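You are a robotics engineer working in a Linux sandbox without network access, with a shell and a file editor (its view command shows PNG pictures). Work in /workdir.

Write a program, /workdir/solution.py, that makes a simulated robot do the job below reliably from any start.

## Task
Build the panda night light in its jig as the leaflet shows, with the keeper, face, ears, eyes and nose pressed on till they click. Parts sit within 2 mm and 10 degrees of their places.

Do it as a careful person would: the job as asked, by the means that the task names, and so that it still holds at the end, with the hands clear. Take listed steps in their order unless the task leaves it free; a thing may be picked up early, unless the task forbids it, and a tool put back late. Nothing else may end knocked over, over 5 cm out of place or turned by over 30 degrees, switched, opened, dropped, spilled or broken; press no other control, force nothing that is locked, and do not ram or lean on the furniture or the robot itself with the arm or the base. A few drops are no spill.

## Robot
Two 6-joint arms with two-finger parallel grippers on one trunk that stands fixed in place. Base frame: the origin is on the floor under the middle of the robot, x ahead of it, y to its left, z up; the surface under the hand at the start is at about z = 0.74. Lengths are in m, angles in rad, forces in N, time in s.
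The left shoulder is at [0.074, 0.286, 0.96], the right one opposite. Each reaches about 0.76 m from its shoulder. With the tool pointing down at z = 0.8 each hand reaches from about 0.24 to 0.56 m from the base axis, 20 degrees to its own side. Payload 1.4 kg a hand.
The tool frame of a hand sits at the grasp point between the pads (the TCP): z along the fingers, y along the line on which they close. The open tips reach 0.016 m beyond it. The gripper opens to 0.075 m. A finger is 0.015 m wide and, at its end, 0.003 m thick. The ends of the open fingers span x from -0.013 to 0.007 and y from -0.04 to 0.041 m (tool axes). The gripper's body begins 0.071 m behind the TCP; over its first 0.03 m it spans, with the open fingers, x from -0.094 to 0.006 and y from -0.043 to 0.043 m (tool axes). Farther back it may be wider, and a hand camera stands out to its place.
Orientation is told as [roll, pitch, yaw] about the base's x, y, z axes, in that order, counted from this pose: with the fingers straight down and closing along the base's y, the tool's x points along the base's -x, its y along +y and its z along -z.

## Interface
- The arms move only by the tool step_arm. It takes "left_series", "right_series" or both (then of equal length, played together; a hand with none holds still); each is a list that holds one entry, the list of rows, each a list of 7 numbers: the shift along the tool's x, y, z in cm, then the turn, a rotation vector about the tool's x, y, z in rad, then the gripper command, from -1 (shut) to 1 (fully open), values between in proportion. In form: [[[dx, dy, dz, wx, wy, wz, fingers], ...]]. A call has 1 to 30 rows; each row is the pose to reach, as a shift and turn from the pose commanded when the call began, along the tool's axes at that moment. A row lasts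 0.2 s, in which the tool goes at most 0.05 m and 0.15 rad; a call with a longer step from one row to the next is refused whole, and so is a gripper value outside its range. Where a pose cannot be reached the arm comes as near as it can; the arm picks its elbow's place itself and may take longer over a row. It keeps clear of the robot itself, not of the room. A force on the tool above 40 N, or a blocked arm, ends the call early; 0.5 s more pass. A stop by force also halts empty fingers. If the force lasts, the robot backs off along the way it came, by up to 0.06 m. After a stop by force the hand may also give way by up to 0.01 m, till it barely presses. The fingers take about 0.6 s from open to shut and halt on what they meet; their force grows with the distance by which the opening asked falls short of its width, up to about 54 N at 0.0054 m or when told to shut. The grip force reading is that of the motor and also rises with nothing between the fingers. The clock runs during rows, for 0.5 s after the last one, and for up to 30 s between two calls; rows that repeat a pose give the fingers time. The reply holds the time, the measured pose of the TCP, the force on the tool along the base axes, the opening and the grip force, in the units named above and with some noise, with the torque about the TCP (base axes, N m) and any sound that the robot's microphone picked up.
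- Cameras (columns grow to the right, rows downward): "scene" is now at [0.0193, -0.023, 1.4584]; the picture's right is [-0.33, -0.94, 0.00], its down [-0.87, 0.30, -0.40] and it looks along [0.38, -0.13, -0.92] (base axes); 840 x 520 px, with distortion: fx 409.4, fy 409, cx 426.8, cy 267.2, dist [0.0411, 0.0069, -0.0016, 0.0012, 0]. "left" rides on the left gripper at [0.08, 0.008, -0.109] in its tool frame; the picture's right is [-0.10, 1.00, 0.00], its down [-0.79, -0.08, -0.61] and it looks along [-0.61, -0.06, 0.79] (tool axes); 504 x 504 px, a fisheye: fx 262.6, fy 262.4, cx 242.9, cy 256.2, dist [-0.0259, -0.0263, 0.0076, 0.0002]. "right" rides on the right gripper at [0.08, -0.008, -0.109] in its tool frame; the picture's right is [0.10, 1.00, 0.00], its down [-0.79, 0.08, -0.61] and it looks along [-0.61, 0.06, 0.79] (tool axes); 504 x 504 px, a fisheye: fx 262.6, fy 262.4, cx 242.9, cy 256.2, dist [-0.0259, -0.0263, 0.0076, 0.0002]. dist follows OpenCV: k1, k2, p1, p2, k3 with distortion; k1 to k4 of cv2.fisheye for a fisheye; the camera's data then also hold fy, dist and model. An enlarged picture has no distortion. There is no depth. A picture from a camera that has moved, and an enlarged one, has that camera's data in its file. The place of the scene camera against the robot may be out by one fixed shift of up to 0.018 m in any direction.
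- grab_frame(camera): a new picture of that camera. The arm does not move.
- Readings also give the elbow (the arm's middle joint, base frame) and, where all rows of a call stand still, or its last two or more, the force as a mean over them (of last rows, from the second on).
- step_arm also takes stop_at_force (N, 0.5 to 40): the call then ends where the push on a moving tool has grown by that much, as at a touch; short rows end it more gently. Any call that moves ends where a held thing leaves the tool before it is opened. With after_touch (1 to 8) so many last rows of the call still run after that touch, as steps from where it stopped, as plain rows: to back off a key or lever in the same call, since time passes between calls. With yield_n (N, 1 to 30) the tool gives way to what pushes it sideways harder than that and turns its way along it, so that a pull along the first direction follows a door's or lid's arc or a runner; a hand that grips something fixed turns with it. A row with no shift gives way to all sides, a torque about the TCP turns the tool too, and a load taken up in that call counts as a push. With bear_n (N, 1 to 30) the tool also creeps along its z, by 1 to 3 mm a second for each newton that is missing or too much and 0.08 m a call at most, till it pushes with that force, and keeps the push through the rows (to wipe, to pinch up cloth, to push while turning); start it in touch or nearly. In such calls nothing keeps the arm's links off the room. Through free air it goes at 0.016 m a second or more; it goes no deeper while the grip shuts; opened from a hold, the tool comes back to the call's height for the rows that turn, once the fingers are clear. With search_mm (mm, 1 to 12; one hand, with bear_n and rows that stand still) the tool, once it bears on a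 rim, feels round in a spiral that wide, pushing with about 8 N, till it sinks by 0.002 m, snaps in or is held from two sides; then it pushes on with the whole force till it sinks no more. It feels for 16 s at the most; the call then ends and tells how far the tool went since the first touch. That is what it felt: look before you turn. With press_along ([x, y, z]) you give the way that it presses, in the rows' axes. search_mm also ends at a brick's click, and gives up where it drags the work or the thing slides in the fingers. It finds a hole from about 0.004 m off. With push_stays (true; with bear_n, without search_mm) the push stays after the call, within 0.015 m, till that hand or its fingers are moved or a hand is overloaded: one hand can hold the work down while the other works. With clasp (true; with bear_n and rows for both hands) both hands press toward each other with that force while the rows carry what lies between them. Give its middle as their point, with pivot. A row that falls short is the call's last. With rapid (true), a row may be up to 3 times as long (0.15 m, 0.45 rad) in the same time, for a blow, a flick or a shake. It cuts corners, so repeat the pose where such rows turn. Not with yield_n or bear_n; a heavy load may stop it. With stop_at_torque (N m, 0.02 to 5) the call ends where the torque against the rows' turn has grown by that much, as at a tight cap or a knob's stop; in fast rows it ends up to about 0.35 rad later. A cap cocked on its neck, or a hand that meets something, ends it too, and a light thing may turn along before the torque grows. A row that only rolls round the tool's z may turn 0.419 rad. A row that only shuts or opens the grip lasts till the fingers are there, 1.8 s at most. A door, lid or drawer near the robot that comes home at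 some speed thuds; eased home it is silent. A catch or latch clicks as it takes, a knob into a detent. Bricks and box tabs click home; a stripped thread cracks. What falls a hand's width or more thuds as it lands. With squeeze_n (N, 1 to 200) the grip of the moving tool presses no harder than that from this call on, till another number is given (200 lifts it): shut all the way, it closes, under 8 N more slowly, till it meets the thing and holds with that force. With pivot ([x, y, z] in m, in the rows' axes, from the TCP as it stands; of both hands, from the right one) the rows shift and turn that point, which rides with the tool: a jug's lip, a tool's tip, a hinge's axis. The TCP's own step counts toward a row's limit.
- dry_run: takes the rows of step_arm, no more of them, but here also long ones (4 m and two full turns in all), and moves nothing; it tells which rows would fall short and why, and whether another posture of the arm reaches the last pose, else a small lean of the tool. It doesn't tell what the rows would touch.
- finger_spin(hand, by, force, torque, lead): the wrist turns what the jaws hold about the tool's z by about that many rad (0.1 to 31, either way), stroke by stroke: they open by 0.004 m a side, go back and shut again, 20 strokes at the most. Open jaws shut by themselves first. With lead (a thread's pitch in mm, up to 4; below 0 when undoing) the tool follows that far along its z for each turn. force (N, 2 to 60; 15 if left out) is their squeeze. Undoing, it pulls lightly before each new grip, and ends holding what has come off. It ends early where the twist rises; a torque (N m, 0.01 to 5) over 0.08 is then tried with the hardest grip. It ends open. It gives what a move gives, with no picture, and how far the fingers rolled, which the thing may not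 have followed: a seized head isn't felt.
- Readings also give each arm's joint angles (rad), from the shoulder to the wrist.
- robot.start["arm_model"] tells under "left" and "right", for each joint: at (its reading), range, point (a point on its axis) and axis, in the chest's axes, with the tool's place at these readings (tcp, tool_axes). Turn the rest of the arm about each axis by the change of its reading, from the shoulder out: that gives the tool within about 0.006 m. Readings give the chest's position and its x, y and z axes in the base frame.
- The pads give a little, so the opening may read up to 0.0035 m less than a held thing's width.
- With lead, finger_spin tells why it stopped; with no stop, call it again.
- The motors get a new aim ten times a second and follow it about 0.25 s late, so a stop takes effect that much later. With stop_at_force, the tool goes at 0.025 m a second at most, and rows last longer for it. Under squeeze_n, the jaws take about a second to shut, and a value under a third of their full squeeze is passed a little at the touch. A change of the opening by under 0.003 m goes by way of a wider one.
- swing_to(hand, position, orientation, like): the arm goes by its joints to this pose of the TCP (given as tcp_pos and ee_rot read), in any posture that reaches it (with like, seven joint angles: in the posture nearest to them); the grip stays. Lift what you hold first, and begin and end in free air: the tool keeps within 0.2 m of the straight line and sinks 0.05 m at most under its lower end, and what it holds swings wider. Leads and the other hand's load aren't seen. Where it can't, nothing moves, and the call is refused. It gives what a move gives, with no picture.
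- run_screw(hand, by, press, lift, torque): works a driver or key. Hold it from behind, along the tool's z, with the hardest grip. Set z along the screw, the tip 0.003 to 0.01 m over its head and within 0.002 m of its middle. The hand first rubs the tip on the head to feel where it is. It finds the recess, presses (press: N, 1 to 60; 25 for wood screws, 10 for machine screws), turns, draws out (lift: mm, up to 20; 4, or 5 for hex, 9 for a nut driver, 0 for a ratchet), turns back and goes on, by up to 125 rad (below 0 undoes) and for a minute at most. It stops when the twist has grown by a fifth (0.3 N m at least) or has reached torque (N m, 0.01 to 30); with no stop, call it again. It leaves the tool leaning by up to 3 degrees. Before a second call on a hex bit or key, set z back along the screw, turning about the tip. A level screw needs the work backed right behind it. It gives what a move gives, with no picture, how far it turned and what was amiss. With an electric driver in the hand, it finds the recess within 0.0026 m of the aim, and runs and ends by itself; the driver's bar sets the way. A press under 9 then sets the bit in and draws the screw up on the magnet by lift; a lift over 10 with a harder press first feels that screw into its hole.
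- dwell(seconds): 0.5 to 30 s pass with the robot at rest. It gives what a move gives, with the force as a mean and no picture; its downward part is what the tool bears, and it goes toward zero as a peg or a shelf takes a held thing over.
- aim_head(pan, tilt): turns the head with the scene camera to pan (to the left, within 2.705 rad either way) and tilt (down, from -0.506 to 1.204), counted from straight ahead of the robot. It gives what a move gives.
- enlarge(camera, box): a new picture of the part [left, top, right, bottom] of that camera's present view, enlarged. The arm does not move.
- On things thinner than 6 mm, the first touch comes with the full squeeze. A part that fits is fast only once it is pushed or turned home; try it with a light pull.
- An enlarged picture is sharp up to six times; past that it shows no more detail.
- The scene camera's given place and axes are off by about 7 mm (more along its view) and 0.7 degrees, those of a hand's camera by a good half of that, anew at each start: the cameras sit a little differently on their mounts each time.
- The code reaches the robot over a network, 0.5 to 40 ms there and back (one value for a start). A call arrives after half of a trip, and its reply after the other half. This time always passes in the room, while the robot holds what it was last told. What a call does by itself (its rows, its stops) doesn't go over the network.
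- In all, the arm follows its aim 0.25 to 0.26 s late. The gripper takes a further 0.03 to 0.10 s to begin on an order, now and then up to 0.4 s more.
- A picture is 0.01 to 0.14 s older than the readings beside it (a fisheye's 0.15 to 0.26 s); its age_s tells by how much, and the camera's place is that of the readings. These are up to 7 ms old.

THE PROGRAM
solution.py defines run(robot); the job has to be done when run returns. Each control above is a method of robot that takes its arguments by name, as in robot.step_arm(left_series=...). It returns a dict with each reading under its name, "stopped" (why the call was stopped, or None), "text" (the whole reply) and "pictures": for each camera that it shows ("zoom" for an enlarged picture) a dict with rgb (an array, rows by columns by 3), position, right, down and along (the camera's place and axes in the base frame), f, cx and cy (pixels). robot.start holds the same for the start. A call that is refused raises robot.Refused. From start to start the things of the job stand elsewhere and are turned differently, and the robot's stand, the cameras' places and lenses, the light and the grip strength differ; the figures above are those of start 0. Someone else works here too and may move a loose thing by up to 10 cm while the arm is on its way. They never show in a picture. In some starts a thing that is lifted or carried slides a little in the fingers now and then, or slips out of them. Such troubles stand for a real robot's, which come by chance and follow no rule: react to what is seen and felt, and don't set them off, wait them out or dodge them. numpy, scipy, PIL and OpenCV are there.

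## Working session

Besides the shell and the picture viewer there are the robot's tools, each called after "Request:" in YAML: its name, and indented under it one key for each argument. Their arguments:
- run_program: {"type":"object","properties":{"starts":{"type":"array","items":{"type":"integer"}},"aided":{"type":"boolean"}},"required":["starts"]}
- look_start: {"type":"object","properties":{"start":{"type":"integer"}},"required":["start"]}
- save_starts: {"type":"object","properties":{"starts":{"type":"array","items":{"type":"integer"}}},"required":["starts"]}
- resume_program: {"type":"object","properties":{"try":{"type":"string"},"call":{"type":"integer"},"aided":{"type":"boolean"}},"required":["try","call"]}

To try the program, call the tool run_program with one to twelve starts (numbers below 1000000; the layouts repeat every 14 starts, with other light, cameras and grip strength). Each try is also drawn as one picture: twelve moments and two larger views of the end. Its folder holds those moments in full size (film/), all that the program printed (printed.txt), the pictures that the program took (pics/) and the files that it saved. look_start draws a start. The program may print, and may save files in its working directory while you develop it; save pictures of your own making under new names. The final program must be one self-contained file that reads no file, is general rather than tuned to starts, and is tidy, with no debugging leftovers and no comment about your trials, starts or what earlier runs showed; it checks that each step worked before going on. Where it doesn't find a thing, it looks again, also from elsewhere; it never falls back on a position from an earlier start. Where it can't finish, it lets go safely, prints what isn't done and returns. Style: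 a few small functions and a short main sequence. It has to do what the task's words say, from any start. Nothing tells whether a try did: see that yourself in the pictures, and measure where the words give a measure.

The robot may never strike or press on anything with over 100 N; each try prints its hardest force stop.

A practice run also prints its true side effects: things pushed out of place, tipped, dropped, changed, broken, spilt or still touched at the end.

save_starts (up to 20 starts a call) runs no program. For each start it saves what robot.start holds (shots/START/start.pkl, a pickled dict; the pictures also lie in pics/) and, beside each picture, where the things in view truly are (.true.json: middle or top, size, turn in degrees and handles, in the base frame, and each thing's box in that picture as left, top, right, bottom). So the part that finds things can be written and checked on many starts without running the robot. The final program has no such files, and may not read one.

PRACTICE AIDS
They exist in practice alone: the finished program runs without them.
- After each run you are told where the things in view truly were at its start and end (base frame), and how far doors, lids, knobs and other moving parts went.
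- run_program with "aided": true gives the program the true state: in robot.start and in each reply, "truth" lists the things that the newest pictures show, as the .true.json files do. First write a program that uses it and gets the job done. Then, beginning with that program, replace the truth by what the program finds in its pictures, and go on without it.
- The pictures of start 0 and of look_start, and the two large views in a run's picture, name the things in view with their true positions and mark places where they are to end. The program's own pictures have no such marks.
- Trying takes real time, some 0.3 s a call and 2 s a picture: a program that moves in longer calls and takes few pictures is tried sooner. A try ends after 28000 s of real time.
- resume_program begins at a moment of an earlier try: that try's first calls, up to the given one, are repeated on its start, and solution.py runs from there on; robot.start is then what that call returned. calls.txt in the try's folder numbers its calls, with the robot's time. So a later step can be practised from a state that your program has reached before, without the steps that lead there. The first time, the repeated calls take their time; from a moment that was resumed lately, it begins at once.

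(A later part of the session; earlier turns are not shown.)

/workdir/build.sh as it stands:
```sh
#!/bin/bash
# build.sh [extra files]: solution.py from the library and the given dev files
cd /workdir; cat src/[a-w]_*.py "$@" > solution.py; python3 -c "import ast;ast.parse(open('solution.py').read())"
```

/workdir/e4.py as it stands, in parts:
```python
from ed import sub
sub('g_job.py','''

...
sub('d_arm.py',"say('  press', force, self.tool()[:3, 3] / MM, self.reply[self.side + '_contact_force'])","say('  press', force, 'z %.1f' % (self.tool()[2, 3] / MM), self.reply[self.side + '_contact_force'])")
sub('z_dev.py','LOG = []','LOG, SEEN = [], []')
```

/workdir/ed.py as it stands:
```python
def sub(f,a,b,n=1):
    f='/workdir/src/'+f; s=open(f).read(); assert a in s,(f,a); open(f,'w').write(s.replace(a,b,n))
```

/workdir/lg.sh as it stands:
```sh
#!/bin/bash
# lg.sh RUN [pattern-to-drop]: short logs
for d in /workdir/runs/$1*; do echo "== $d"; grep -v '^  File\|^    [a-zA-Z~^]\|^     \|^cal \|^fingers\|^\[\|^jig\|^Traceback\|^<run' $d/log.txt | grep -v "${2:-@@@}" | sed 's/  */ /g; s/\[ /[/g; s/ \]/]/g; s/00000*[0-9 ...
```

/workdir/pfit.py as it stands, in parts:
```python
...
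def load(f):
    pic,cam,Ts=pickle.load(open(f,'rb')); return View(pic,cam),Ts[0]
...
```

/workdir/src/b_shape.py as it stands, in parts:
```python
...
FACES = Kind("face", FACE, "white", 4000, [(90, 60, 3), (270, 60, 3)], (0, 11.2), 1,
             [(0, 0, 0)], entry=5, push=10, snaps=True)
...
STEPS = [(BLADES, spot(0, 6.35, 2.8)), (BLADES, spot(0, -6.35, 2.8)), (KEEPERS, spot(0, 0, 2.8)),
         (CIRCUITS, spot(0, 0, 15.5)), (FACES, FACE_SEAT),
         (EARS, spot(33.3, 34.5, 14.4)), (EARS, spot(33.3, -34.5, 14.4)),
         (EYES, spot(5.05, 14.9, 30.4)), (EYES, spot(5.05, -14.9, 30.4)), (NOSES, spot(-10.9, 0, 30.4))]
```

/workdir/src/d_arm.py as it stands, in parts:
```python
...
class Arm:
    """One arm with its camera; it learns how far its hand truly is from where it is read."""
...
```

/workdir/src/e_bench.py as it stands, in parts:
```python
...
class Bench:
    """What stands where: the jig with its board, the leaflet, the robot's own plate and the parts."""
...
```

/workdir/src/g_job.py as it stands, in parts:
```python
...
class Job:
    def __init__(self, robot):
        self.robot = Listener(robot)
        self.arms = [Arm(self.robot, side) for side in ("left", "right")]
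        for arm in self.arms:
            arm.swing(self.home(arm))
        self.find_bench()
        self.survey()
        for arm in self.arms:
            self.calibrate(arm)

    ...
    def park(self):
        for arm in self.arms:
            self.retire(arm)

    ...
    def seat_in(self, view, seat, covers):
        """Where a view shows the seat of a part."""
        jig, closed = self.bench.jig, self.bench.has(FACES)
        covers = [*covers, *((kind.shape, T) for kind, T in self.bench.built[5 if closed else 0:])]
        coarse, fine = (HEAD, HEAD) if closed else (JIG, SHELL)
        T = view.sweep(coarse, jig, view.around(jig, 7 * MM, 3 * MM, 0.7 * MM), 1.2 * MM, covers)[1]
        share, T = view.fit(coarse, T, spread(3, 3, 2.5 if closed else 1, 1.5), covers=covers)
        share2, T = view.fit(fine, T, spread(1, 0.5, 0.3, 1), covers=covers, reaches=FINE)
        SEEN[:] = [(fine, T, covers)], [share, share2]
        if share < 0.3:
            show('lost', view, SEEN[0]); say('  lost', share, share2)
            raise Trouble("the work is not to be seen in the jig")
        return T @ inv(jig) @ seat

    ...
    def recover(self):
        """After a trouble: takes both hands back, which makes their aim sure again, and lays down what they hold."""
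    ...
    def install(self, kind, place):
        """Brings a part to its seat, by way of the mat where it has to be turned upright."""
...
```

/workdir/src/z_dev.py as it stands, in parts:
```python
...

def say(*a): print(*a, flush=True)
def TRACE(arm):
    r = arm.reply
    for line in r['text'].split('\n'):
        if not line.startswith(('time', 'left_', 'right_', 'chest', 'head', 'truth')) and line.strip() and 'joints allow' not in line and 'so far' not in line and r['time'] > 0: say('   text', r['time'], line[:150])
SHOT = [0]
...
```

```bash
cd /workdir && PYTHONPATH=. python3 - <<'E'
from ed import sub
sub('g_job.py','''for kind, T in self.bench.built[5 if closed else 0:])]''','''for kind, T in self.bench.built if kind.round or not closed)]''')
sub('g_job.py','''        self.arms = [Arm(self.robot, side) for side in ("left", "right")]
        for arm in self.arms:
''','''        self.arms = [Arm(self.robot, side) for side in ("left", "right")]
        self.lens = self.eye = self.bench = None

    def prepare(self):
        for arm in self.arms:
''')
sub('z_dev.py','''    r = arm.reply
''','''    r = arm.reply
    if r['time'] > CAP: raise TimeUp()
''')
sub('z_dev.py','def say(','class TimeUp(BaseException): pass\nCAP = 1900\ndef say(')
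E
cat > src/x_run.py <<'E'
import sys, os
def keep(job, k):
    arms = [{a: v for a, v in vars(arm).items() if a in ('mount', 'told_mount', 'error', 'doubt', 'drag', 'aim', 'opening', 'lens')} for arm in job.arms]
    b = job.bench
    pickle.dump(dict(arms=arms, lens=job.lens, eye=job.eye, jig=b.jig, leaflet=b.leaflet, plate=b.plate, time=max(a.reply['time'] for a in job.arms)), open(f'state{k}.pkl', 'wb'))
def restore(job, f, k):
    s = pickle.load(open(f, 'rb')); job.lens, job.eye = s['lens'], s['eye']
    job.bench = Bench(s['jig'], s['leaflet']); job.bench.plate = s['plate']
    job.bench.built = [(kind, s['jig'] @ place) for kind, place in STEPS[:k]]
    for arm, d in zip(job.arms, s['arms']): vars(arm).update(d)
def run(robot):
    out = sys.stdout; sys.stdout = open('log.txt', 'w'); bad = []
    try:
        job = Job(robot)
        job.prepare()
        for k, (kind, place) in enumerate(STEPS):
            keep(job, k)
            try:
                job.install(kind, place)
            except Trouble as t:
                say('GAVE UP', t); bad.append(kind.name); job.recover()
                if kind is FACES or len(bad) > 1: break
        job.park()
    except (Exception, TimeUp):
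        traceback.print_exc(file=sys.stdout); print(traceback.format_exc()[-200:], file=out)
    print('not in:', bad, file=out)
E
./build.sh src/z_dev.py src/x_run.py; rm -rf src_bak7; cp -r src src_bak7
```

```text
(no output)
```

Request:
run_program:
  starts: [22,38,40,44,46]
  aided: true

```text
start 22: the program ran to its end; ended at 1868 s after 612 calls; force stops 0; side effects: panda nose on the floor; picture: runs/028_start22/film.png
truly, at the start (base frame, m): green circuit board middle [0.315, 0.075, 0.766], turned -90.0 degrees; flat mains blade middle [0.395, 0.079, 0.766], turned -90.0 degrees; flat mains blade middle [0.395, 0.041, 0.766], turned -90.0 degrees; orange pin keeper middle [0.471, 0.157, 0.746], turned 12.0 degrees; white panda face middle [0.292, -0.022, 0.76], turned -143.0 degrees; black panda ear middle [0.239, -0.272, 0.748], turned -32.0 degrees; black panda ear middle [0.417, -0.174, 0.761], turned -66.0 degrees; panda eye middle [0.368, -0.237, 0.759], turned -60.0 degrees; panda eye middle [0.463, -0.06, 0.747], turned -104.0 degrees; pink panda nose middle [0.416, 0.139, 0.759], turned -49.0 degrees; black shade ring middle [0.31, 0.345, 0.758], turned -90.0 degrees; shaded lamp work board middle [0.375, 0.46, 0.757], turned -90.0 degrees; night light back shell middle [0.391, -0.055, 0.783], turned -90.0 degrees; lamp plinth middle [0.425, 0.46, 0.769], turned -90.0 degrees; night light work board middle [0.35, -0.055, 0.759], turned -90.0 degrees; round white bulb middle [0.307, 0.245, 0.791], turned -90.0 degrees
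truly, at the end (base frame, m): green circuit board middle [0.384, -0.055, 0.793], turned 89.0 degrees; flat mains blade middle [0.384, -0.049, 0.77], turned -90.0 degrees; flat mains blade middle [0.384, -0.061, 0.77], turned -91.0 degrees; orange pin keeper middle [0.385, -0.055, 0.781], turned -91.0 degrees; white panda face middle [0.385, -0.055, 0.795], turned -91.0 degrees; black panda ear middle [0.418, -0.09, 0.789], turned -76.0 degrees; black panda ear middle [0.419, -0.021, 0.789], turned -66.0 degrees; panda eye middle [0.39, -0.04, 0.804], turned -166.0 degrees; panda eye middle [0.389, -0.07, 0.804], turned -78.0 degrees; pink panda nose middle [0.224, -0.369, 0.007], turned -9.0 degrees; pink outlet face middle [0.277, -0.43, 0.758], turned -90.0 degrees; black shade ring middle [0.31, 0.345, 0.758], turned -90.0 degrees; pink outlet face middle [0.34, -0.365, 0.758], turned -90.0 degrees; pink outlet face middle [0.34, -0.43, 0.758], turned -90.0 degrees; round white bulb middle [0.307, 0.245, 0.791], turned -90.0 degrees; brass contact strip middle [0.4, -0.4, 0.761], turned -90.0 degrees
not in: ['nose']

start 38: the program ran to its end; ended at 836 s after 290 calls; force stops 0; side effects: none; picture: runs/028_start38/film.png
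truly, at the start (base frame, m): green circuit board middle [0.365, 0.125, 0.766], turned -90.0 degrees; orange pin keeper middle [0.491, -0.096, 0.758], turned 74.0 degrees; white panda face middle [0.328, 0.021, 0.76], turned 18.0 degrees; black panda ear middle [0.421, -0.185, 0.761], turned 11.0 degrees; black panda ear middle [0.352, -0.165, 0.76], turned 163.0 degrees; panda eye middle [0.499, 0.037, 0.758], turned -88.0 degrees; panda eye middle [0.279, -0.128, 0.747], turned -140.0 degrees; pink panda nose middle [0.51, -0.191, 0.747], turned -50.0 degrees; round white bulb middle [0.357, 0.295, 0.791], turned -90.0 degrees; night light back shell middle [0.441, -0.005, 0.783], turned -90.0 degrees; night light work board middle [0.4, -0.005, 0.759], turned -90.0 degrees; pink outlet face middle [0.39, -0.315, 0.758], turned -90.0 degrees; enamel lamp shade middle [0.475, 0.315, 0.763], turned -90.0 degrees; pink outlet face middle [0.327, -0.38, 0.758], turned -90.0 degrees; black shade ring middle [0.36, 0.395, 0.758], turned -90.0 degrees; pink outlet face middle [0.39, -0.38, 0.758], turned -90.0 degrees
truly, at the end (base frame, m): green circuit board middle [0.365, 0.125, 0.766], turned -90.0 degrees; flat mains blade middle [0.437, 0.171, 0.755], turned 107.0 degrees; flat mains blade middle [0.451, 0.195, 0.755], turned 26.0 degrees; orange pin keeper middle [0.491, -0.096, 0.758], turned 74.0 degrees; white panda face middle [0.328, 0.021, 0.76], turned 18.0 degrees; black panda ear middle [0.421, -0.185, 0.761], turned 12.0 degrees; black panda ear middle [0.352, -0.165, 0.76], turned 163.0 degrees; panda eye middle [0.499, 0.037, 0.758], turned -88.0 degrees; panda eye middle [0.279, -0.128, 0.747], turned -140.0 degrees; pink panda nose middle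 [0.51, -0.191, 0.747], turned -50.0 degrees; round white bulb middle [0.357, 0.295, 0.791], turned -90.0 degrees; pink outlet face middle [0.327, -0.38, 0.758], turned -90.0 degrees; black shade ring middle [0.36, 0.395, 0.758], turned -90.0 degrees; pink outlet face middle [0.39, -0.38, 0.758], turned -90.0 degrees; upper block shell middle [0.343, -0.555, 0.759], turned -90.0 degrees; pink outlet face middle [0.39, -0.315, 0.758], turned -90.0 degrees
not in: ['blade', 'blade']

start 40: the program ran to its end; ended at 1904 s after 608 calls; force stops 0; side effects: panda back tipped; panda back was pushed out of place; picture: runs/028_start40/film.png
truly, at the start (base frame, m): green circuit board middle [0.465, 0.075, 0.766], turned -90.0 degrees; orange pin keeper middle [0.475, 0.153, 0.758], turned -122.0 degrees; white panda face middle [0.559, -0.241, 0.76], turned 30.0 degrees; black panda ear middle [0.45, -0.219, 0.761], turned -109.0 degrees; black panda ear middle [0.468, 0.018, 0.761], turned 79.0 degrees; panda eye middle [0.375, -0.19, 0.747], turned -63.0 degrees; panda eye middle [0.482, -0.078, 0.759], turned -137.0 degrees; pink panda nose middle [0.631, -0.067, 0.747], turned -35.0 degrees; black shade ring middle [0.46, 0.345, 0.758], turned -90.0 degrees; round white bulb middle [0.457, 0.245, 0.791], turned -90.0 degrees; night light work board middle [0.5, -0.055, 0.759], turned -90.0 degrees; shaded lamp work board middle [0.525, 0.46, 0.757], turned -90.0 degrees; night light back shell middle [0.541, -0.055, 0.783], turned -90.0 degrees; pink outlet face middle [0.49, -0.365, 0.758], turned -90.0 degrees; pink outlet face middle [0.427, -0.43, 0.758], turned -90.0 degrees; lamp plinth middle [0.575, 0.46, 0.769], turned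 -90.0 degrees
truly, at the end (base frame, m): green circuit board middle [0.601, -0.084, 0.788], turned -96.0 degrees; flat mains blade middle [0.581, -0.077, 0.78], turned -96.0 degrees; flat mains blade middle [0.579, -0.089, 0.781], turned -95.0 degrees; orange pin keeper middle [0.59, -0.084, 0.784], turned 84.0 degrees; white panda face middle [0.602, -0.084, 0.79], turned -96.0 degrees; black panda ear middle [0.614, -0.056, 0.752], turned -58.0 degrees; black panda ear middle [0.606, -0.124, 0.763], turned 34.0 degrees; panda eye middle [0.614, -0.071, 0.786], turned -92.0 degrees; panda eye middle [0.611, -0.1, 0.791], turned -162.0 degrees; pink panda nose middle [0.437, -0.044, 0.758], turned -150.0 degrees; night light work board middle [0.5, -0.055, 0.759], turned -90.0 degrees; night light back shell middle [0.593, -0.085, 0.78], turned -96.0 degrees; round white bulb middle [0.457, 0.245, 0.791], turned -90.0 degrees; pink outlet face middle [0.49, -0.365, 0.758], turned -90.0 degrees; enamel lamp shade middle [0.575, 0.265, 0.763], turned -90.0 degrees; night light leaflet middle [0.786, 0.01, 0.873], turned -93.0 degrees
lution.py", line 547, in note
    TRACE(self)
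    ~~~~~^^^^^^
  File "solution.py", line 1518, in TRACE
    if r['time'] > CAP: raise TimeUp()
                        ^^^^^^^^^^^^^^
<run_path>.TimeUp

not in: []

start 44: the program ran to its end; ended at 1147 s after 400 calls; force stops 0; side effects: none; picture: runs/028_start44/film.png
truly, at the start (base frame, m): green circuit board middle [0.365, 0.025, 0.766], turned -90.0 degrees; flat mains blade middle [0.445, 0.029, 0.766], turned -90.0 degrees; orange pin keeper middle [0.29, -0.027, 0.752], turned 53.0 degrees; white panda face middle [0.307, -0.288, 0.76], turned 103.0 degrees; black panda ear middle [0.41, -0.284, 0.761], turned 95.0 degrees; black panda ear middle [0.405, -0.184, 0.761], turned -81.0 degrees; panda eye middle [0.45, -0.346, 0.748], turned 1.0 degrees; panda eye middle [0.281, -0.098, 0.747], turned 172.0 degrees; pink panda nose middle [0.515, -0.262, 0.747], turned -56.0 degrees; round white bulb middle [0.357, 0.195, 0.791], turned -90.0 degrees; pink outlet face middle [0.39, -0.415, 0.758], turned -90.0 degrees; night light back shell middle [0.441, -0.105, 0.783], turned -90.0 degrees; night light work board middle [0.4, -0.105, 0.759], turned -90.0 degrees; pink outlet face middle [0.327, -0.48, 0.758], turned -90.0 degrees; pink outlet face middle [0.39, -0.48, 0.758], turned -90.0 degrees; brass contact strip middle [0.45, -0.45, 0.761], turned -90.0 degrees
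truly, at the end (base frame, m): green circuit board middle [0.435, -0.105, 0.793], turned -92.0 degrees; orange pin keeper middle [0.435, -0.105, 0.781], turned 89.0 degrees; white panda face middle [0.435, -0.105, 0.795], turned -91.0 degrees; black panda ear middle [0.468, -0.141, 0.789], turned 108.0 degrees; black panda ear middle [0.47, -0.072, 0.789], turned -145.0 degrees; panda eye middle [0.44, -0.121, 0.804], turned -105.0 degrees; panda eye middle [0.441, -0.091, 0.804], turned 161.0 degrees; pink panda nose middle [0.424, -0.105, 0.804], turned 67.0 degrees; pink outlet face middle [0.327, -0.48, 0.758], turned -90.0 degrees; black shade ring middle [0.36, 0.295, 0.758], turned -90.0 degrees; pink outlet face middle [0.39, -0.415, 0.758], turned -90.0 degrees; pink outlet face middle [0.39, -0.48, 0.758], turned -90.0 degrees; round white bulb middle [0.357, 0.195, 0.791], turned -90.0 degrees; shaded lamp work board middle [0.425, 0.41, 0.757], turned -90.0 degrees; brass contact strip middle [0.45, -0.45, 0.761], turned -90.0 degrees; lamp plinth middle [0.475, 0.41, 0.769], turned -90.0 degrees
not in: []

start 46: the program ran to its end; ended at 1376 s after 456 calls; force stops 0; side effects: none; picture: runs/028_start46/film.png
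truly, at the start (base frame, m): green circuit board middle [0.415, 0.125, 0.766], turned -90.0 degrees; flat mains blade middle [0.495, 0.129, 0.766], turned -90.0 degrees; flat mains blade middle [0.495, 0.091, 0.766], turned -90.0 degrees; orange pin keeper middle [0.517, 0.167, 0.758], turned -152.0 degrees; white panda face middle [0.538, -0.161, 0.76], turned -168.0 degrees; black panda ear middle [0.329, 0.025, 0.748], turned -112.0 degrees; black panda ear middle [0.392, 0.065, 0.761], turned 174.0 degrees; panda eye middle [0.496, -0.223, 0.758], turned -179.0 degrees; panda eye middle [0.59, -0.074, 0.746], turned -49.0 degrees; pink panda nose middle [0.572, -0.01, 0.747], turned 136.0 degrees; round white bulb middle [0.407, 0.295, 0.791], turned -90.0 degrees; night light work board middle [0.45, -0.005, 0.759], turned -90.0 degrees; night light back shell middle [0.491, -0.005, 0.783], turned -90.0 degrees; pink outlet face middle [0.44, -0.315, 0.758], turned -90.0 degrees; pink outlet face middle [0.377, -0.38, 0.758], turned -90.0 degrees; black shade ring middle [0.41, 0.395, 0.758], turned -90.0 degrees
truly, at the end (base frame, m): green circuit board middle [0.485, -0.005, 0.793], turned 87.0 degrees; orange pin keeper middle [0.485, -0.005, 0.781], turned 87.0 degrees; white panda face middle [0.485, -0.005, 0.795], turned -94.0 degrees; black panda ear middle [0.521, 0.027, 0.789], turned 37.0 degrees; black panda ear middle [0.517, -0.042, 0.789], turned -163.0 degrees; panda eye middle [0.489, -0.02, 0.804], turned 63.0 degrees; panda eye middle [0.491, 0.01, 0.804], turned 127.0 degrees; pink panda nose middle [0.474, -0.004, 0.804], turned -179.0 degrees; round white bulb middle [0.407, 0.295, 0.791], turned -90.0 degrees; pink outlet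 face middle [0.377, -0.38, 0.758], turned -90.0 degrees; black shade ring middle [0.41, 0.395, 0.758], turned -90.0 degrees; upper block shell middle [0.393, -0.555, 0.759], turned -90.0 degrees; pink outlet face middle [0.44, -0.38, 0.758], turned -90.0 degrees; pink outlet face middle [0.44, -0.315, 0.758], turned -90.0 degrees; shaded lamp work board middle [0.475, 0.51, 0.757], turned -90.0 degrees; brass contact strip middle [0.5, -0.35, 0.761], turned -90.0 degrees
not in: []
```

```bash
cd /workdir; ./lg.sh 028_start38 '^seen\|^  held' | head -90
```

```text
== /workdir/runs/028_start38
inspect blade 0.77 [6.18 95.42 -1.] tilt 0
PLAN blade 1.4 left seat lean [0.27 0.26] grip [-1. 0. 19.] 0.01 endtilt 0 t 165.5
 pick 0.49 [2.08 -1.53 0.46 -0.01 1.01 -0.96] 0.026
 left [-0.18 0.07 -0.1]
 gap 0.009 0.01 37.5
 sight [0.61 0.69] seat [-0.05 2.63 1.52 0.54 0.43 0.24] part [1.59 0.23 22.84 -0.21 -0.48 -0.05]
 press 8.0 z 805.8 [-2.5, 4.0, 9.9]
 PECK 0 depth 3.5 2.4 shift [0. 0. 0.]
 sight [0.6 0.69] seat [-1.41 1.26 1.92 0.38 0.67 0.13] part [0.74 -0.1 15.51 1.18 -0.24 -0.01]
 press 8.5 z 788.2 [-0.7, 0.9, 10.3]
 PECK 1 depth 10.4 17.8 shift [-0.62 -1.41 -2.56]
 sight [0.63 0.66] seat [-1.19 1.64 1.88 0.13 0.95 -0.18] part [-0.22 -2.25 -1.28 -16.52 -0.02 0.24]
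 PECK 2 depth 0.8 -1.0 shift [-0.62 -1.41 -2.56]
 sight [0.59 0.73] seat [0.55 2.17 3.23 0.95 0.62 -0.12] part [-1.92 -1.05 15.03 -1.87 0.75 0.25]
 press 9.5 z 787.9 [-3.3, 1.0, 11.8]
 PECK 3 depth 11.0 17.3 shift [0.55 -1.55 -2.99]
 sight [0.61 0.66] seat [0.29 1.69 2.18 0.18 0.96 0.06] part [0.33 -2.72 -1.06 -16.95 0.03 0.34]
 sight [0.55 0.7] seat [1.1 2.47 2.05 0.64 0.54 0.18] part [0.61 -1.65 23.26 -1.05 0.55 0.]
 PECK 4 depth 0.7 -1.4 shift [0.55 -1.55 -2.99]
 sight [0.57 0.71] seat [0.24 2.02 2.73 0.58 0.59 0.11] part [3.49 -1.45 15.96 -0.28 -0.36 -0.23]
 press 10.5 z 787.7 [-1.9, 1.4, 12.0]
 PECK 5 depth 10.8 18.3 shift [-1.41 -1.42 -2.15]
 sight [0.62 0.65] seat [-0.82 1.88 2.15 0.11 1.02 -0.04] part [-0.38 -1.8 -0.72 -15.51 -0.32 0.03]
 PECK 6 depth 1.5 -3.1 shift [-1.41 -1.42 -2.15]
 sight [0.61 0.76] seat [-0.5 1.83 3.2 1.11 0.71 -0.17] part [2.76 -4.84 18.5 -1.24 -0.63 0.05]
 press 11.5 z 805.0 [1.7, -2.2, 14.9]
 PECK 7 depth 3.9 2.7 shift [-2.9 1.32 0.19]
 sight [0.6 0.74] seat [-0.28 1.57 2.83 0.84 0.71 -0.16] part [0.46 -0.44 15.73 -1.81 -1.17 -0.14]
 sight [0.57 0.75] seat [0.65 2.96 1.99 1.02 0.64 -0.1] part [-1.68 0.33 23.27 -0.62 -0.01 0.22]
 PECK 8 depth 0.8 -1.2 shift [-3.3 1.05 -2.36]
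 sight [0.58 0.69] seat [0.67 2.06 2.77 0.82 0.71 -0.12] part [-0.97 -0.33 16.22 -0.9 -0.61 -0.03]
 PECK 9 depth 1.0 -0.3 shift [-2.81 0.71 -1.91]
 sight [0.58 0.7] seat [-0.33 2.11 2.58 0.87 0.74 -0.21] part [-0.01 -0.36 16.49 -2.44 -0.64 0.09]
 press 13.0 z 786.6 [-1.0, 1.0, 14.7]
 PECK 10 depth 13.1 17.9 shift [-2.84 0.71 -1.65]
 sight [0.58 0.66] seat [-0.2 1.74 2.22 0.17 0.7 -0.13] part [-0.4 -1.53 0.27 -17.67 -0.39 -0.17]
 PECK 11 depth 1.4 -0.6 shift [-2.84 0.71 -1.65]
 sight [0.4 0.5] seat [1.59 1.93 0.24 1.83 -0.26 0.23] part [-1.49 0.26 19.83 -2.95 0.55 -0.47]
TROUBLE the blade does not go in
 sits 0.0 [-0.11 4.16 -1.36 -1. -0.04 -0.46]
inspect blade 0.79 [7.06 136.24 -0.79] tilt 0
PLAN blade 1.9 left seat lean [7.46 7.5] grip [-0.48 -0. 18.97] 0.0058 endtilt 0 t 462.8
 pick 0.82 [-1.2 -1.28 -0.32 0.07 0.3 -0.4] 0.0127
 left [0.95 0.25 0.05]
 gap 0.0047 0.0058 49.2
 sight [0.5 0.78] seat [-1.29 0.49 0.32 -0.12 0.48 -2.37] part [1.35 -0.28 24.06 0.08 0.16 2.19]
 PECK 0 depth 0.6 -1.2 shift [0. 0. 0.]
 sight [0.49 0.77] seat [-1.45 0.3 1.19 -0.09 0.35 -2.43] part [1.05 -0.29 18.54 -0.58 -1.66 -0.22]
 PECK 1 depth 0.6 -1.2 shift [-1.32 0.42 0.23]
 sight [0.48 0.76] seat [-1.12 0.24 1.14 -0.05 0.33 -2.39] part [-2.48 1. 17.77 -0.64 8.01 -0.35]
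 PECK 2 depth 0.3 -1.7 shift [1.63 -0.03 -0.3]
 sight [0.5 0.78] seat [-1.14 0.72 1.5 -0.02 0.42 -2.28] part [2.26 -0.37 17.46 -1.15 7.41 -0.44]
 PECK 3 depth -0.1 -2.3 shift [2.01 0.34 -0.6]
 sight [0.48 0.77] seat [-1.59 -0.32 1.48 -0.04 0.36 -2.49] part [1.54 0.77 17.31 -1.29 7.76 -0.38]
 sight [0.48 0.78] seat [-1.08 0.69 0.34 -0.02 0.5 -2.28] part [2.99 0.38 22.1 -0.87 7.11 -0.2]
 PECK 4 depth 1.6 -0.2 shift [2.89 0.09 -0.72]
 sight [0.46 0.77] seat [-1.36 1.24 0.39 -0.06 0.26 -2.47] part [3.8 -1.18 18.45 -1.12 -15.87 -0.36]
 press 10.5 z 803.2 [-0.3, -0.1, 14.6]
 PECK 5 depth 3.6 2.0 shift [-2.31 0.99 0.72]
 sight [0.46 0.75] seat [-2.7 -0.61 0.61 0.02 0.28 -2.66] part [-0.82 -0.16 17.66 -1.48 -16.83 -0.6]
 PECK 6 depth 2.4 0.7 shift [-4.78 1.35 0.11]
 sight [0.47 0.74] seat [-1.62 0.48 0.61 -0.06 0.24 -2.57] part [-2.89 0.68 18.4 -1.17 -16.57 -0.49]
 press 11.5 z 803.5 [-1.3, 0.7, 15.3]
 PECK 7 depth 3.0 1.3 shift [-6.43 1.24 0.74]
 sight [0.54 0.71] seat [-2.75 -0.28 0.37 0.15 0.44 -2.14] part [-4.62 -0.01 18.15 -1.38 -17.34 -1.]
TROUBLE the blade does not go in
 sits 0.0 [0.67 4.92 -1.9 -1.32 0.24 -0.18]
inspect blade 0.9 [12.26 200.52 -16.43] tilt 97
TROUBLE no way to take the blade
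 sits 0.0 [-0.44 5.03 -1.46 -1.2 0.02 -0.04]
inspect blade 0.9 [14.21 193.56 -16.38] tilt 97
TROUBLE no way to take the blade
GAVE UP the blade is not in
inspect blade 0.89 [-0.09 183.73 -17.34] tilt 97
TROUBLE no way to take the blade
inspect blade 0.89 [-1.8 181.66 -17.67] tilt 88
TROUBLE no way to take the blade
inspect blade 0.91 [0.26 182.28 -16.99] tilt 97
TROUBLE no way to take the blade
inspect blade 0.89 [0.93 183.13 -17.28] tilt 97
TROUBLE no way to take the blade
GAVE UP the blade is not in
```

```bash
cd /workdir && ls runs/028_start38/*.jpg | head -40 | xargs -n1 basename | tr '\n' ' '; grep '^  held' runs/028_start38/log.txt | head -30; cat mont.py
```

```text
v001_fingers.jpg v002_fingers.jpg v003_fingers.jpg v004_fingers.jpg v005_fingers.jpg v006_fingers.jpg v007_fingers.jpg v008_inspect.jpg v009_pick.jpg v010_sight.jpg v011_sight.jpg v012_sight.jpg v013_sight.jpg v014_sight.jpg v015_sight.jpg v016_sight.jpg v017_sight.jpg v018_sight.jpg v019_sight.jpg v020_sight.jpg v021_sight.jpg v022_sight.jpg v023_sight.jpg v024_sight.jpg v025_sits.jpg v026_inspect.jpg v027_pick.jpg v028_sight.jpg v029_sight.jpg v030_sight.jpg v031_sight.jpg v032_sight.jpg v033_sight.jpg v034_sight.jpg v035_sight.jpg v036_sight.jpg v037_sight.jpg v038_sits.jpg v039_inspect.jpg v040_sits.jpg   held 0.65 [ 4.41 -0.32  2.46  0.17  0.58 -0.24]
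  held 0.73 [ 0.09 -0.08  0.    0.56  0.75 -0.06]
  held 0.55 [ -1.29   0.13  -1.27  -0.04 -17.88  -0.06]
  held 0.78 [ 1.31 -0.05  0.97  0.04 15.43  0.09]
  held 0.56 [ -1.18   0.1   -1.2   -0.03 -15.45  -0.08]
  held 0.74 [ 1.26 -0.05  1.03  0.01 16.2  -0.01]
  held 0.79 [ 0.12  0.01 -0.23 -0.03 -0.33  0.23]
  held 0.56 [ -1.19   0.04  -1.18  -0.02 -16.01  -0.06]
  held 0.8 [ 1.24 -0.04  1.04  0.08 15.97  0.08]
  held 0.79 [ 0.07 -0.01 -0.23  0.14 -0.88  0.06]
  held 0.71 [ 0.11 -0.01 -0.12  0.17  0.91 -0.08]
  held 0.79 [ 0.07  0.05 -0.14 -0.16 -0.68 -0.  ]
  held 0.79 [ 0.04 -0.01 -0.28  0.08 -1.4   0.09]
  held 0.6 [ -1.29   0.05  -1.2    0.02 -16.02  -0.04]
  held 0.82 [ 1.36  0.01  0.96 -0.05 15.88  0.04]
  held 0.55 [-0.51 -0.11 -0.22  0.15  0.9   0.07]
  held 0.59 [-0.14  0.   -0.    0.13 -1.5   0.03]
  held 0.64 [ 0.15  0.42  0.84  0.39  8.81 -0.12]
  held 0.7 [-0.09 -0.11  0.2   0.47  0.25 -0.02]
  held 0.69 [-0.09  0.01  0.15  0.1   0.11 -0.08]
  held 0.64 [-0.08  0.01  0.12 -0.09 -0.29 -0.01]
  held 0.7 [ -0.41  -0.    -0.96   0.49 -16.04  -0.  ]
  held 0.69 [-0.1   0.02  0.08  0.08 -0.71  0.09]
  held 0.68 [-0.05 -0.02  0.09  0.12 -0.19  0.02]
  held 0.67 [-0.08  0.05  0.1  -0.18 -0.1  -0.01]
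import sys,cv2,numpy as np
def mont(files,out,cols=2,w=None):
    ims=[cv2.imread(f) if isinstance(f,str) else f for f in files]
    if w: ims=[cv2.resize(i,(w,int(i.shape[0]*w/i.shape[1])),interpolation=cv2.INTER_AREA if w<i.shape[1] else cv2.INTER_CUBIC) for i in ims]
    H=max(i.shape[0] for i in ims);W=max(i.shape[1] for i in ims)
    rows=(len(ims)+cols-1)//cols
    o=np.zeros((rows*H,cols*W,3),np.uint8)
    for k,i in enumerate(ims):
        o[k//cols*H:k//cols*H+i.shape[0],k%cols*W:k%cols*W+i.shape[1]]=i
        if isinstance(files[k],str): cv2.putText(o,files[k].split('/')[-1][:-4],(k%cols*W+3,k//cols*H+14),0,0.45,(0,255,255),1)
    cv2.imwrite(out,o)
if __name__=='__main__':
    mont(sys.argv[4:],sys.argv[1],int(sys.argv[2]),int(sys.argv[3]))
```

```bash
cd /workdir/runs/028_start38 && python3 ../../mont.py ../../m.png 3 620 v009_pick.jpg v010_sight.jpg v012_sight.jpg v028_sight.jpg v030_sight.jpg v034_sight.jpg
```

```text
(no output)
```

View /workdir/m.png

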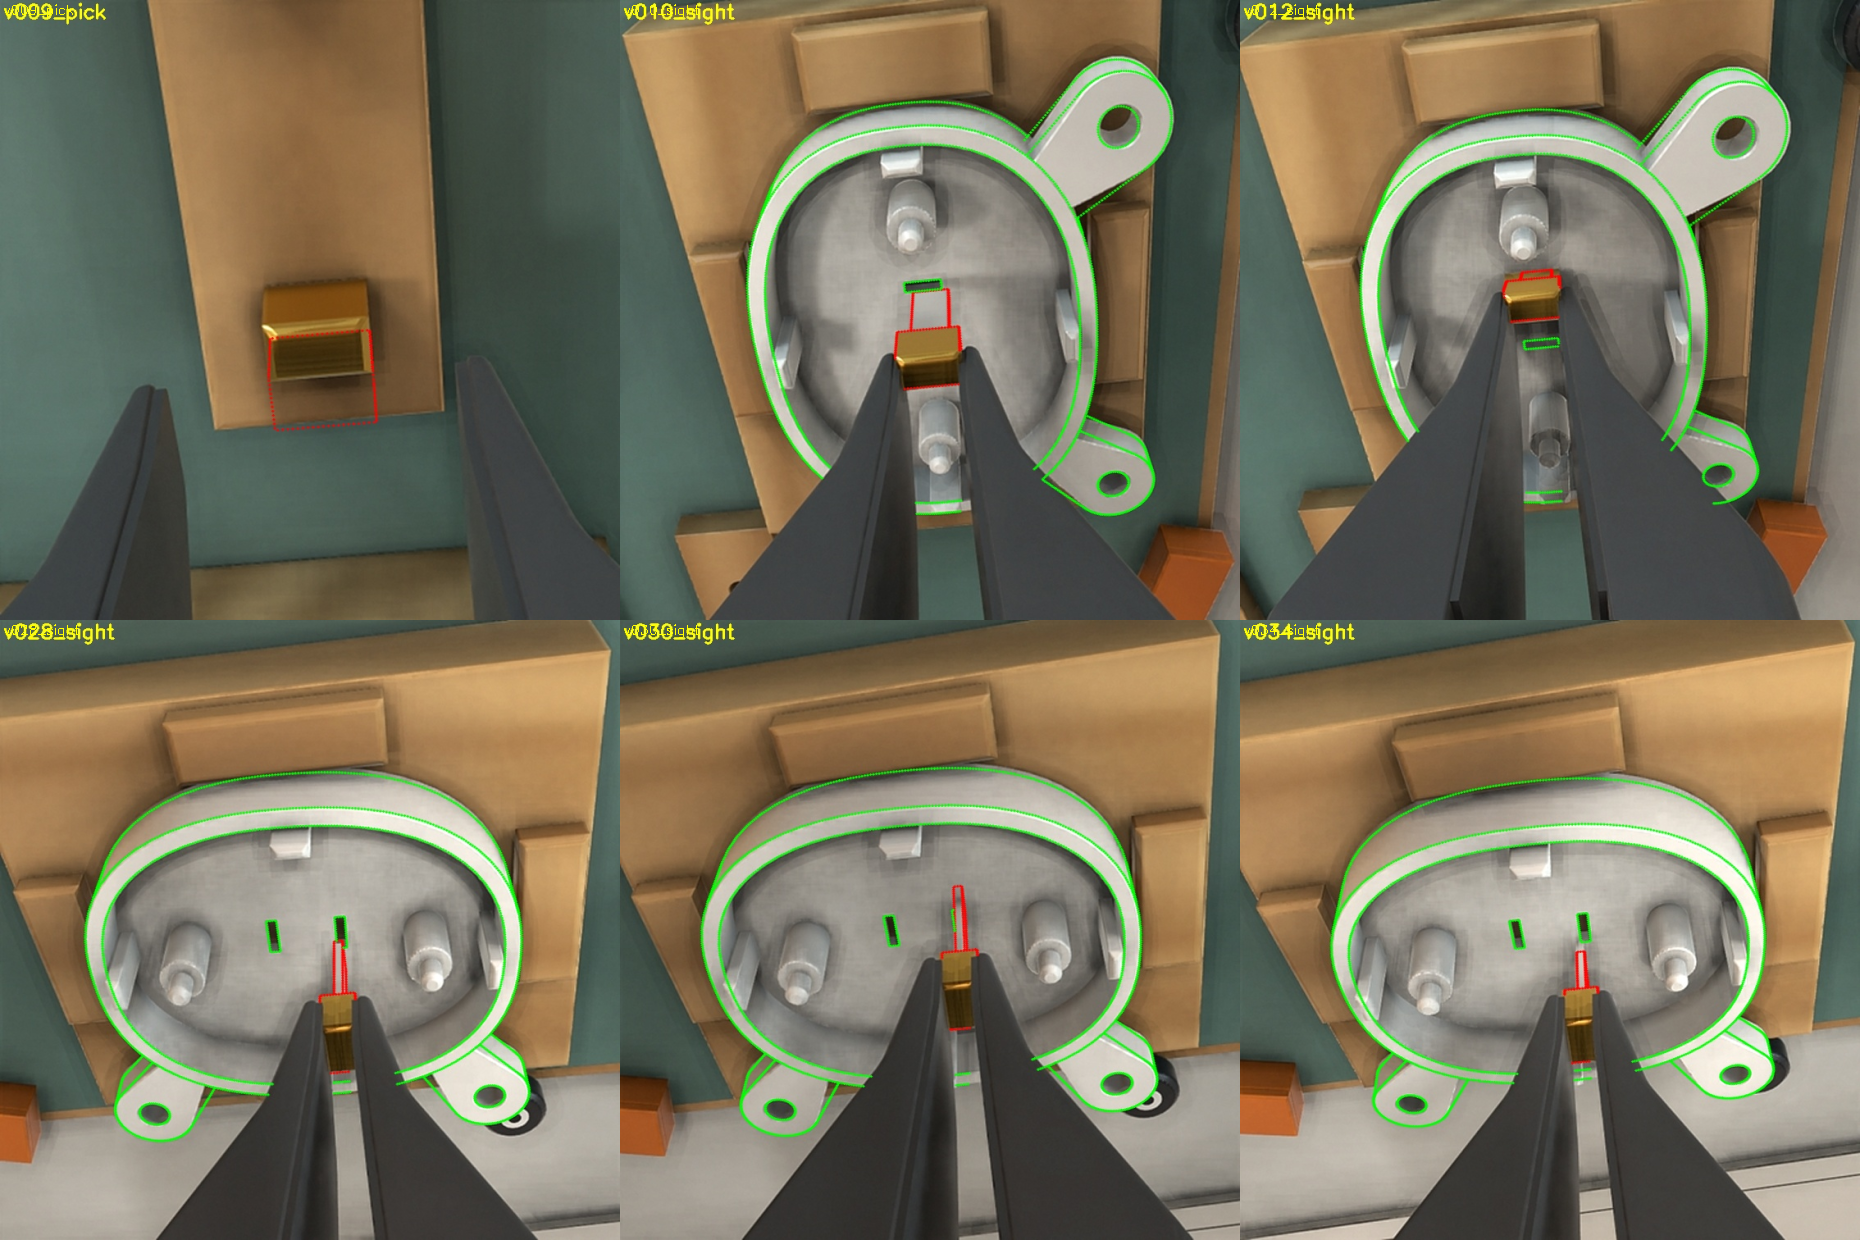

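```bash
cd /workdir && ./lg.sh 028_start44 '^seen\|^  held\|^  gap\|^  sight' | cut -c1-110 | tr '\n' ';' | sed 's/;PLAN/\nPLAN/g; s/lean//g; s/endtilt//g'; echo; ./lg.sh 028_start46 '^seen\|^  held\|^  gap\|^  sight' | cut -c1-110 | tr '\n' ';' | sed 's/;PLAN/\nPLAN/g; s/lean//g; s/endtilt//g'
```

```text
== /workdir/runs/028_start44;inspect blade 0.73 [8.7 97.21 -0.54] tilt 0
PLAN blade 1.4 right seat  [0.26 0.26] grip [-1. 0. 19.] 0.01  0 t 115.6; pick 0.84 [1.16 -1.95 -1.13 0.21 1.22 -2.01] 0.026; left [0.17 1.01 1.7]; PECK 0 depth 0.8 -0.9 shift [0. 0. 0.]; press 8.5 z 787.1 [2.6, 1.1, 13.2]; PECK 1 depth 12.5 17.3 shift [-1.06 -0.49 0.3]; sits 0.6 [-0.39 0.02 -0.17 0.24 -1.36 0.07];DONE blade 0 211.0;inspect blade 0.75 [7.71 134.2 -0.77] tilt 0
PLAN blade 2.4 right seat  [7.52 7.5] grip [-0.48 0. 18.97] 0.01  0 t 217.1; pick 0.81 [3.53 0.96 -0.04 0.35 0.79 -0.58] 0.026; left [-0.35 -0.45 -1.57]; PECK 0 depth 0.9 -0.8 shift [0. 0. 0.]; press 8.5 z 784.1 [3.4, 0.8, 13.0]; PECK 1 depth 12.9 17.9 shift [-0.87 -0.49 0.26]; sits 0.58 [-0.24 -0.02 -0.55 -2.05 -0.62 -0.34];DONE blade 0 304.4;inspect keeper 0.57 [-145.52 80.05 -19.88] tilt 22;inspect keeper 0.78 [-146.42 78.17 -23.75] tilt 25
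PLAN keeper 3.0 right seat  [25.26 30.] grip [-6.95 -0. 18.11] 0.017  0 t 333.7; pick 0.18 [1.73 -2.09 0.39 0.3 0.33 -2.1] 0.033;TROUBLE the keeper is not where it was; sits 0.0 [-4.77 -1.36 -1.71 -0.28 -2.04 -0.15];inspect keeper 0.47 [-151.27 80.14 -15.97] tilt 113;inspect keeper 0.77 [-145.93 77.75 -23.88] tilt 25
PLAN keeper 5.6 left seat  [25.29 30.] grip [4.95 0. 18.11] 0.017  0 t 388.2; pick 0.79 [2.26 3.26 -0.66 0.37 -1.54 -1.34] 0.033; left [0.6 -0.32 0.52]; text 447.2 heard: snap; PECK 0 depth 9.2 8.3 shift [0. 0. 0.];DONE keeper 1 452.7;inspect circuit board 1.07 [-70.01 130.63 -12.72] tilt 0
PLAN circuit board 1.1 right seat  [0.35 0.26] grip [-4. 0. 22.1] 0.0131  0 t 403.3; pick 1.01 [-0.83 1.73 0.4 0.12 0.32 0.38] 0.0251; left [1.32 -0.59 0.09]; press 7.0 z 801.1 [-0.8, 0.0, 9.7]; PECK 0 depth 5.7 4.8 shift [0. 0. 0.]; sits 1.04 [0.08 0.13 0.47 0.31 -0.06 0.4];DONE circuit board 0 533.4;inspect face 0.84 [-130.2 -184.9 -20.67] tilt 0
PLAN face 1.0 right seat  [7.78 7.5] grip [-4.73 0. 18.55] 0.06  0 t 547.6; pick 0.98 [-0.1 2.02 1.13 0.24 -2.75 -1.82] 0.075; left [-0.12 1.04 0.09]; text 595.4 heard: snap; press 10.0 z 796.6 [1.2, 3.0, 13.1]; PECK 0 depth 3.8 3.2 shift [0. 0. 0.];DONE face 1 600.5;inspect ear 0.87 [-9.57 -140.56 -14.04] tilt 33
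PLAN ear 1.9 right seat  [12.76 22.5] grip [3.66 0. 19.02] 0.022  0 t 611.2; pick 0.83 [-1.95 -0.55 -0.35 -0.34 -0.77 2.86] 0.034; left [0.28 0.37 0.28]; PECK 0 depth 4.8 4.1 shift [0.26 0.17 -0.22]; sits 0.96 [-0.97 -0.02 -0.26 -0.06 -0.32 -0.01]; thumb right [-0.07 -0.08 -0.99] [1.02 -2.05 0.22 -0.12 0.28 -0.23]; left [-1.62 -1.86 -4.43]; text 725.3 heard: snap; press 10 z 808.4 [-1.0, 0.1, 12.6];DONE ear 1 727.5;inspect ear 0.91 [-25.48 -181.11 -14.4] tilt 0
PLAN ear 0.4 right seat  [0.29 0.26] grip [2. 0. 17.35] 0.022  0 t 737.9; pick 0.94 [-0.75 -0.95 0.72 -3.35 0.05 -0.66] 0.028; left [-0.3 -0.04 0.88]; PECK 0 depth 2.1 1.3 shift [0.21 -0.28 -0.57]; PECK 1 depth 5.3 4.7 shift [0.45 -1.52 -0.9]; sits 0.92 [-0.13 -0.47 0.6 -0.43 0.69 0.06]; thumb right [-0.07 0.08 -0.99] [-1.77 0.97 0.41 -0.45 0.18 -0.62]; left [-0.44 0.75 -4.4]; text 843.9 heard: snap; press 10 z 808.8 [0.8, -0.6, 12.1];DONE ear 1 846.1;inspect eye 1.02 [-155.64 7.21 -25.99] tilt 0
PLAN eye 1.6 right seat  [7.38 7.5] grip [-4.38 0. 17.88] 0.016  0 t 851.8; pick 1.02 [-1.12 -0.7 0.1 0.52 0.33 -0.47] 0.025; left [-0.57 -0.61 0.85]; text 917.0 heard: snap; PECK 0 depth 5.3 4.8 shift [0. 0. 0.];DONE eye 1 922.2;inspect eye 0.8 [15.15 -242.55 -23.81] tilt 90
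PLAN eye 11.8 right mat  [15.07 30.94] grip [-6.8 0. 13.75] 0.016  44 t 932.2; pick 0.95 [-3.26 3.6 1.54 -2.22 0.01 -2.39] 0.023; left [-0.14 -0.05 0.49];inspect eye 1.03 [21.77 -121.13 -14.01] tilt 44
PLAN eye 3.2 right seat  [21.62 22.5] grip [-5.11 0. 17.68] 0.016  0 t 1010.7; pick 1.06 [-1.06 -0.99 0.2 -0.64 -0.18 0.29] 0.025; left [0.49 1.65 -0.55]; text 1066.7 heard: snap; press 6.0 z 813.0 [2.3, 0.1, 9.7]; PECK 0 depth 4.8 4.8 shift [0. 0. 0.];DONE eye 1 1071.5;inspect nose 0.86 [81.44 -160.32 -25.62] tilt 0
PLAN nose 1.5 right seat  [7.43 7.5] grip [-4.4 0. 18.02] 0.012  0 t 1082.0; pick 0.96 [-1.38 -0.5 0.4 -0.6 0.06 -0.2] 0.021; left [0.29 -0.52 0.51]; text 1136.5 heard: snap; press 6.0 z 813.9 [2.3, 0.8, 10.0]; PECK 0 depth 6.2 5.8 shift [0. 0. 0.];DONE nose 1 1141.4;
== /workdir/runs/028_start46;inspect blade 0.79 [8.06 133.03 -1.02] tilt 0
PLAN blade 4.2 left seat  [14.98 15.] grip [0.04 0. 18.86] 0.0058  0 t 146.5; pick 0.74 [-1.02 3.36 1.2 0.89 0.11 2.21] 0.0108; left [-1.26 -0.54 -0.22]; PECK 0 depth 1.1 0.1 shift [0. 0. 0.]; PECK 1 depth 0.8 -0.5 shift [1.47 -0.4 -0.43]; PECK 2 depth 0.8 -0.6 shift [0.81 0.06 -0.5]; press 9.5 z 805.8 [-3.3, 2.3, 12.2]; PECK 3 depth 11.0 17.6 shift [-0.53 0.33 -0.4]; sits 0.82 [0.02 -0.43 -0.2 -0.69 -0.72 -0.22];DONE blade 0 244.2;inspect blade 0.81 [7.26 95.73 -0.69] tilt 0
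PLAN blade 4.7 left seat  [15. 15.] grip [0.04 -0. 18.86] 0.0058  0 t 259.4; pick 0.77 [-1.18 0.7 1.46 0.21 0.12 4.01] 0.0108; left [-0.34 0.04 -0.59]; press 8.0 z 807.2 [-2.1, -0.1, 10.9]; PECK 0 depth 10.3 17.3 shift [0. 0. 0.]; sits 0.82 [-0.25 0.27 -0.14 -0.57 -0.44 -0.3];DONE blade 0 327.8;inspect keeper 1.02 [29.61 172.93 -19.8] tilt 1
PLAN keeper 5.1 left seat  [22.59 22.5] grip [4.26 -0. 18.45] 0.017  0 t 343.1; pick 0.91 [-0.79 0.13 0.53 1.58 -0.45 0.03] 0.022; left [-0.22 -0.15 1.04]; text 401.0 heard: snap; press 10.0 z 806.9 [1.7, -0.4, 13.8]; PECK 0 depth 8.6 9.1 shift [0. 0. 0.];DONE keeper 1 406.1;inspect circuit board 1.07 [-74.34 131.21 -11.98] tilt 0
PLAN circuit board 1.6 left seat  [7.3 7.5] grip [1.07 0. 22.04] 0.0131  0 t 420.9; pick 0.98 [1.02 0.62 1.9 0.4 -0.23 0.71] 0.0251; left [0.01 0.63 0.83]; press 7.0 z 822.4 [0.9, -2.4, 10.3]; PECK 0 depth 5.3 4.8 shift [0. 0. 0.]; sits 1.02 [-0.11 0.28 0.05 0.83 -0.67 0.76];DONE circuit board 0 500.2;inspect face 0.95 [49.51 -157.74 -20.49] tilt 0
PLAN face 4.3 right seat  [22.36 22.5] grip [4.14 0. 20.17] 0.06  0 t 515.3; pick 0.93 [-0.69 -0.69 -0.25 -0.46 0.06 0.07] 0.067; left [1.21 -0.26 0.22]; text 566.7 heard: snap; press 10.0 z 822.2 [-2.3, -1.2, 12.4]; PECK 0 depth 3.4 3.7 shift [0. 0. 0.];DONE face 1 571.9;inspect ear 0.93 [-159.78 31.3 -25.98] tilt 0
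PLAN ear 3.9 left seat  [22.45 22.5] grip [3.66 -0. 19.02] 0.022  0 t 584.5; pick 0.89 [0.53 0.64 -0.66 -1. 0.73 -0.53] 0.034; left [-0.36 0.58 -0.3]; PECK 0 depth 0.9 0.6 shift [0.5 0.24 -0.39]; PECK 1 depth 4.2 3.6 shift [-0.75 1.2 -0.81]; sits 0.88 [0.06 0.12 0.89 -0.24 2.44 -0.07]; thumb left [0.23 -0.37 -0.9] [-4.8 2.07 1.77 0.35 0.3 0.92]; left [-2.21 -0.28 -4.42]; text 702.8 heard: snap; press 10 z 830.4 [-2.9, 1.1, 12.0];DONE ear 1 705.0;inspect ear 0.91 [-95.95 71.67 -14.55] tilt 0
PLAN ear 5.8 left seat  [22.37 22.5] grip [0.66 0. 19.02] 0.022  0 t 717.3; pick 0.84 [-1.63 -0.72 -0.15 0.74 0.61 0.86] 0.038; left [0.11 0.08 -0.75]; PECK 0 depth 1.7 2.1 shift [0.14 -0.16 -0.15]; PECK 1 depth 3.4 5.4 shift [0.46 -1.07 -1.15]; sits 0.88 [0.65 0.45 0.67 -0.42 2.24 -0.12]; thumb right [0.24 0.36 -0.9] [-3.67 -2.75 0.38 -0.01 0.59 -1.74]; left [-1.9 -0.11 -5.59]; text 862.9 heard: snap; press 10 z 830.9 [0.5, 0.4, 13.6];DONE ear 1 831.2;inspect eye 1.02 [104.02 -72.9 -26.52] tilt 44
PLAN eye 13.4 left seat  [29.88 30.] grip [-5.45 0. 17.51] 0.016  0 t 831.2; pick 1.12 [-0.59 2.54 -0.5 -0.96 -0.02 0.46] 0.021; left [0.68 -4. 2.44];TROUBLE the fingers do not get round the eye; sits 0.0 [-2.97 -0.54 -1.85 -0.13 -0.92 -0.];inspect eye 1.03 [104.09 -71.88 -26.49] tilt 44
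PLAN eye 13.7 right mat  [28.19 15.94] grip [4.51 -0. 16.45] 0.016  44 t 945.2; pick 0.78 [1.03 -3.18 -1.16 -0.56 0.26 -0.24] 0.0195; left [0.27 -0.29 0.65];inspect eye 0.89 [-104.06 43.19 -14.48] tilt 44
PLAN eye 3.3 left seat  [21.44 22.5] grip [-5.11 0. 17.68] 0.016  0 t 1015.7; pick 0.98 [1.37 2.33 -0.01 -0.21 -0.24 -0.11] 0.025; left [-0.73 0.01 -0.71]; text 1073.3 heard: snap; PECK 0 depth 5.6 4.6 shift [0. 0. 0.];DONE eye 1 1078.5;inspect eye 0.94 [7.09 -219.13 -14.32] tilt 0
PLAN eye 3.6 right seat  [14.94 15.] grip [-4.75 0. 17.8] 0.016  0 t 1090.4; pick 0.96 [-0.86 1.03 -0.04 0.13 -0.12 0.09] 0.032; left [0.34 0.53 -0.74]; press 6.0 z 839.4 [-2.1, -2.6, 9.1]; PECK 0 depth 0.3 -0.4 shift [0. 0. 0.]; text 1160.2 heard: snap; press 6.5 z 834.4 [-2.8, -1.5, 9.0]; text 1161.3 heard: pop; PECK 1 depth 4.3 4.6 shift [-2.25 -0.07 -0.17]; text 1163.0 heard: snap;DONE eye 1 1166.3;inspect nose 0.27 [88.56 -4.95 -26.11] tilt 7;inspect nose 0.55 [87.73 -6.04 -26.35] tilt 0;inspect nose 0.14 [-9.45 21.5 37.7] tilt 106;inspect nose 0.16 [-9.99 -19.88 35.53] tilt 55;inspect nose 0.73 [91.94 -4.86 -25.99] tilt 0
PLAN nose 19.0 left seat  [30.02 30.] grip [3.53 -0. 17.64] 0.012  0 t 1272.8; pick 0.81 [-3.34 0.29 -0.68 -0.3 -0.66 -0.32] 0.028; left [-0.38 -0.08 0.08]; press 6.0 z 832.9 [-0.8, 0.1, 9.0]; PECK 0 depth 4.9 4.4 shift [0. 0. 0.]; sits 0.81 [0.7 -0.02 0.52 0.25 -0.6 0.02]; thumb left [-0.07 -0.25 -0.97] [-2.12 -0.27 1.84 0.66 0.03 -4.66]; text 1367.5 heard: snap; left [-0.36 0.52 -4.87];DONE nose 1 1369.4;
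```

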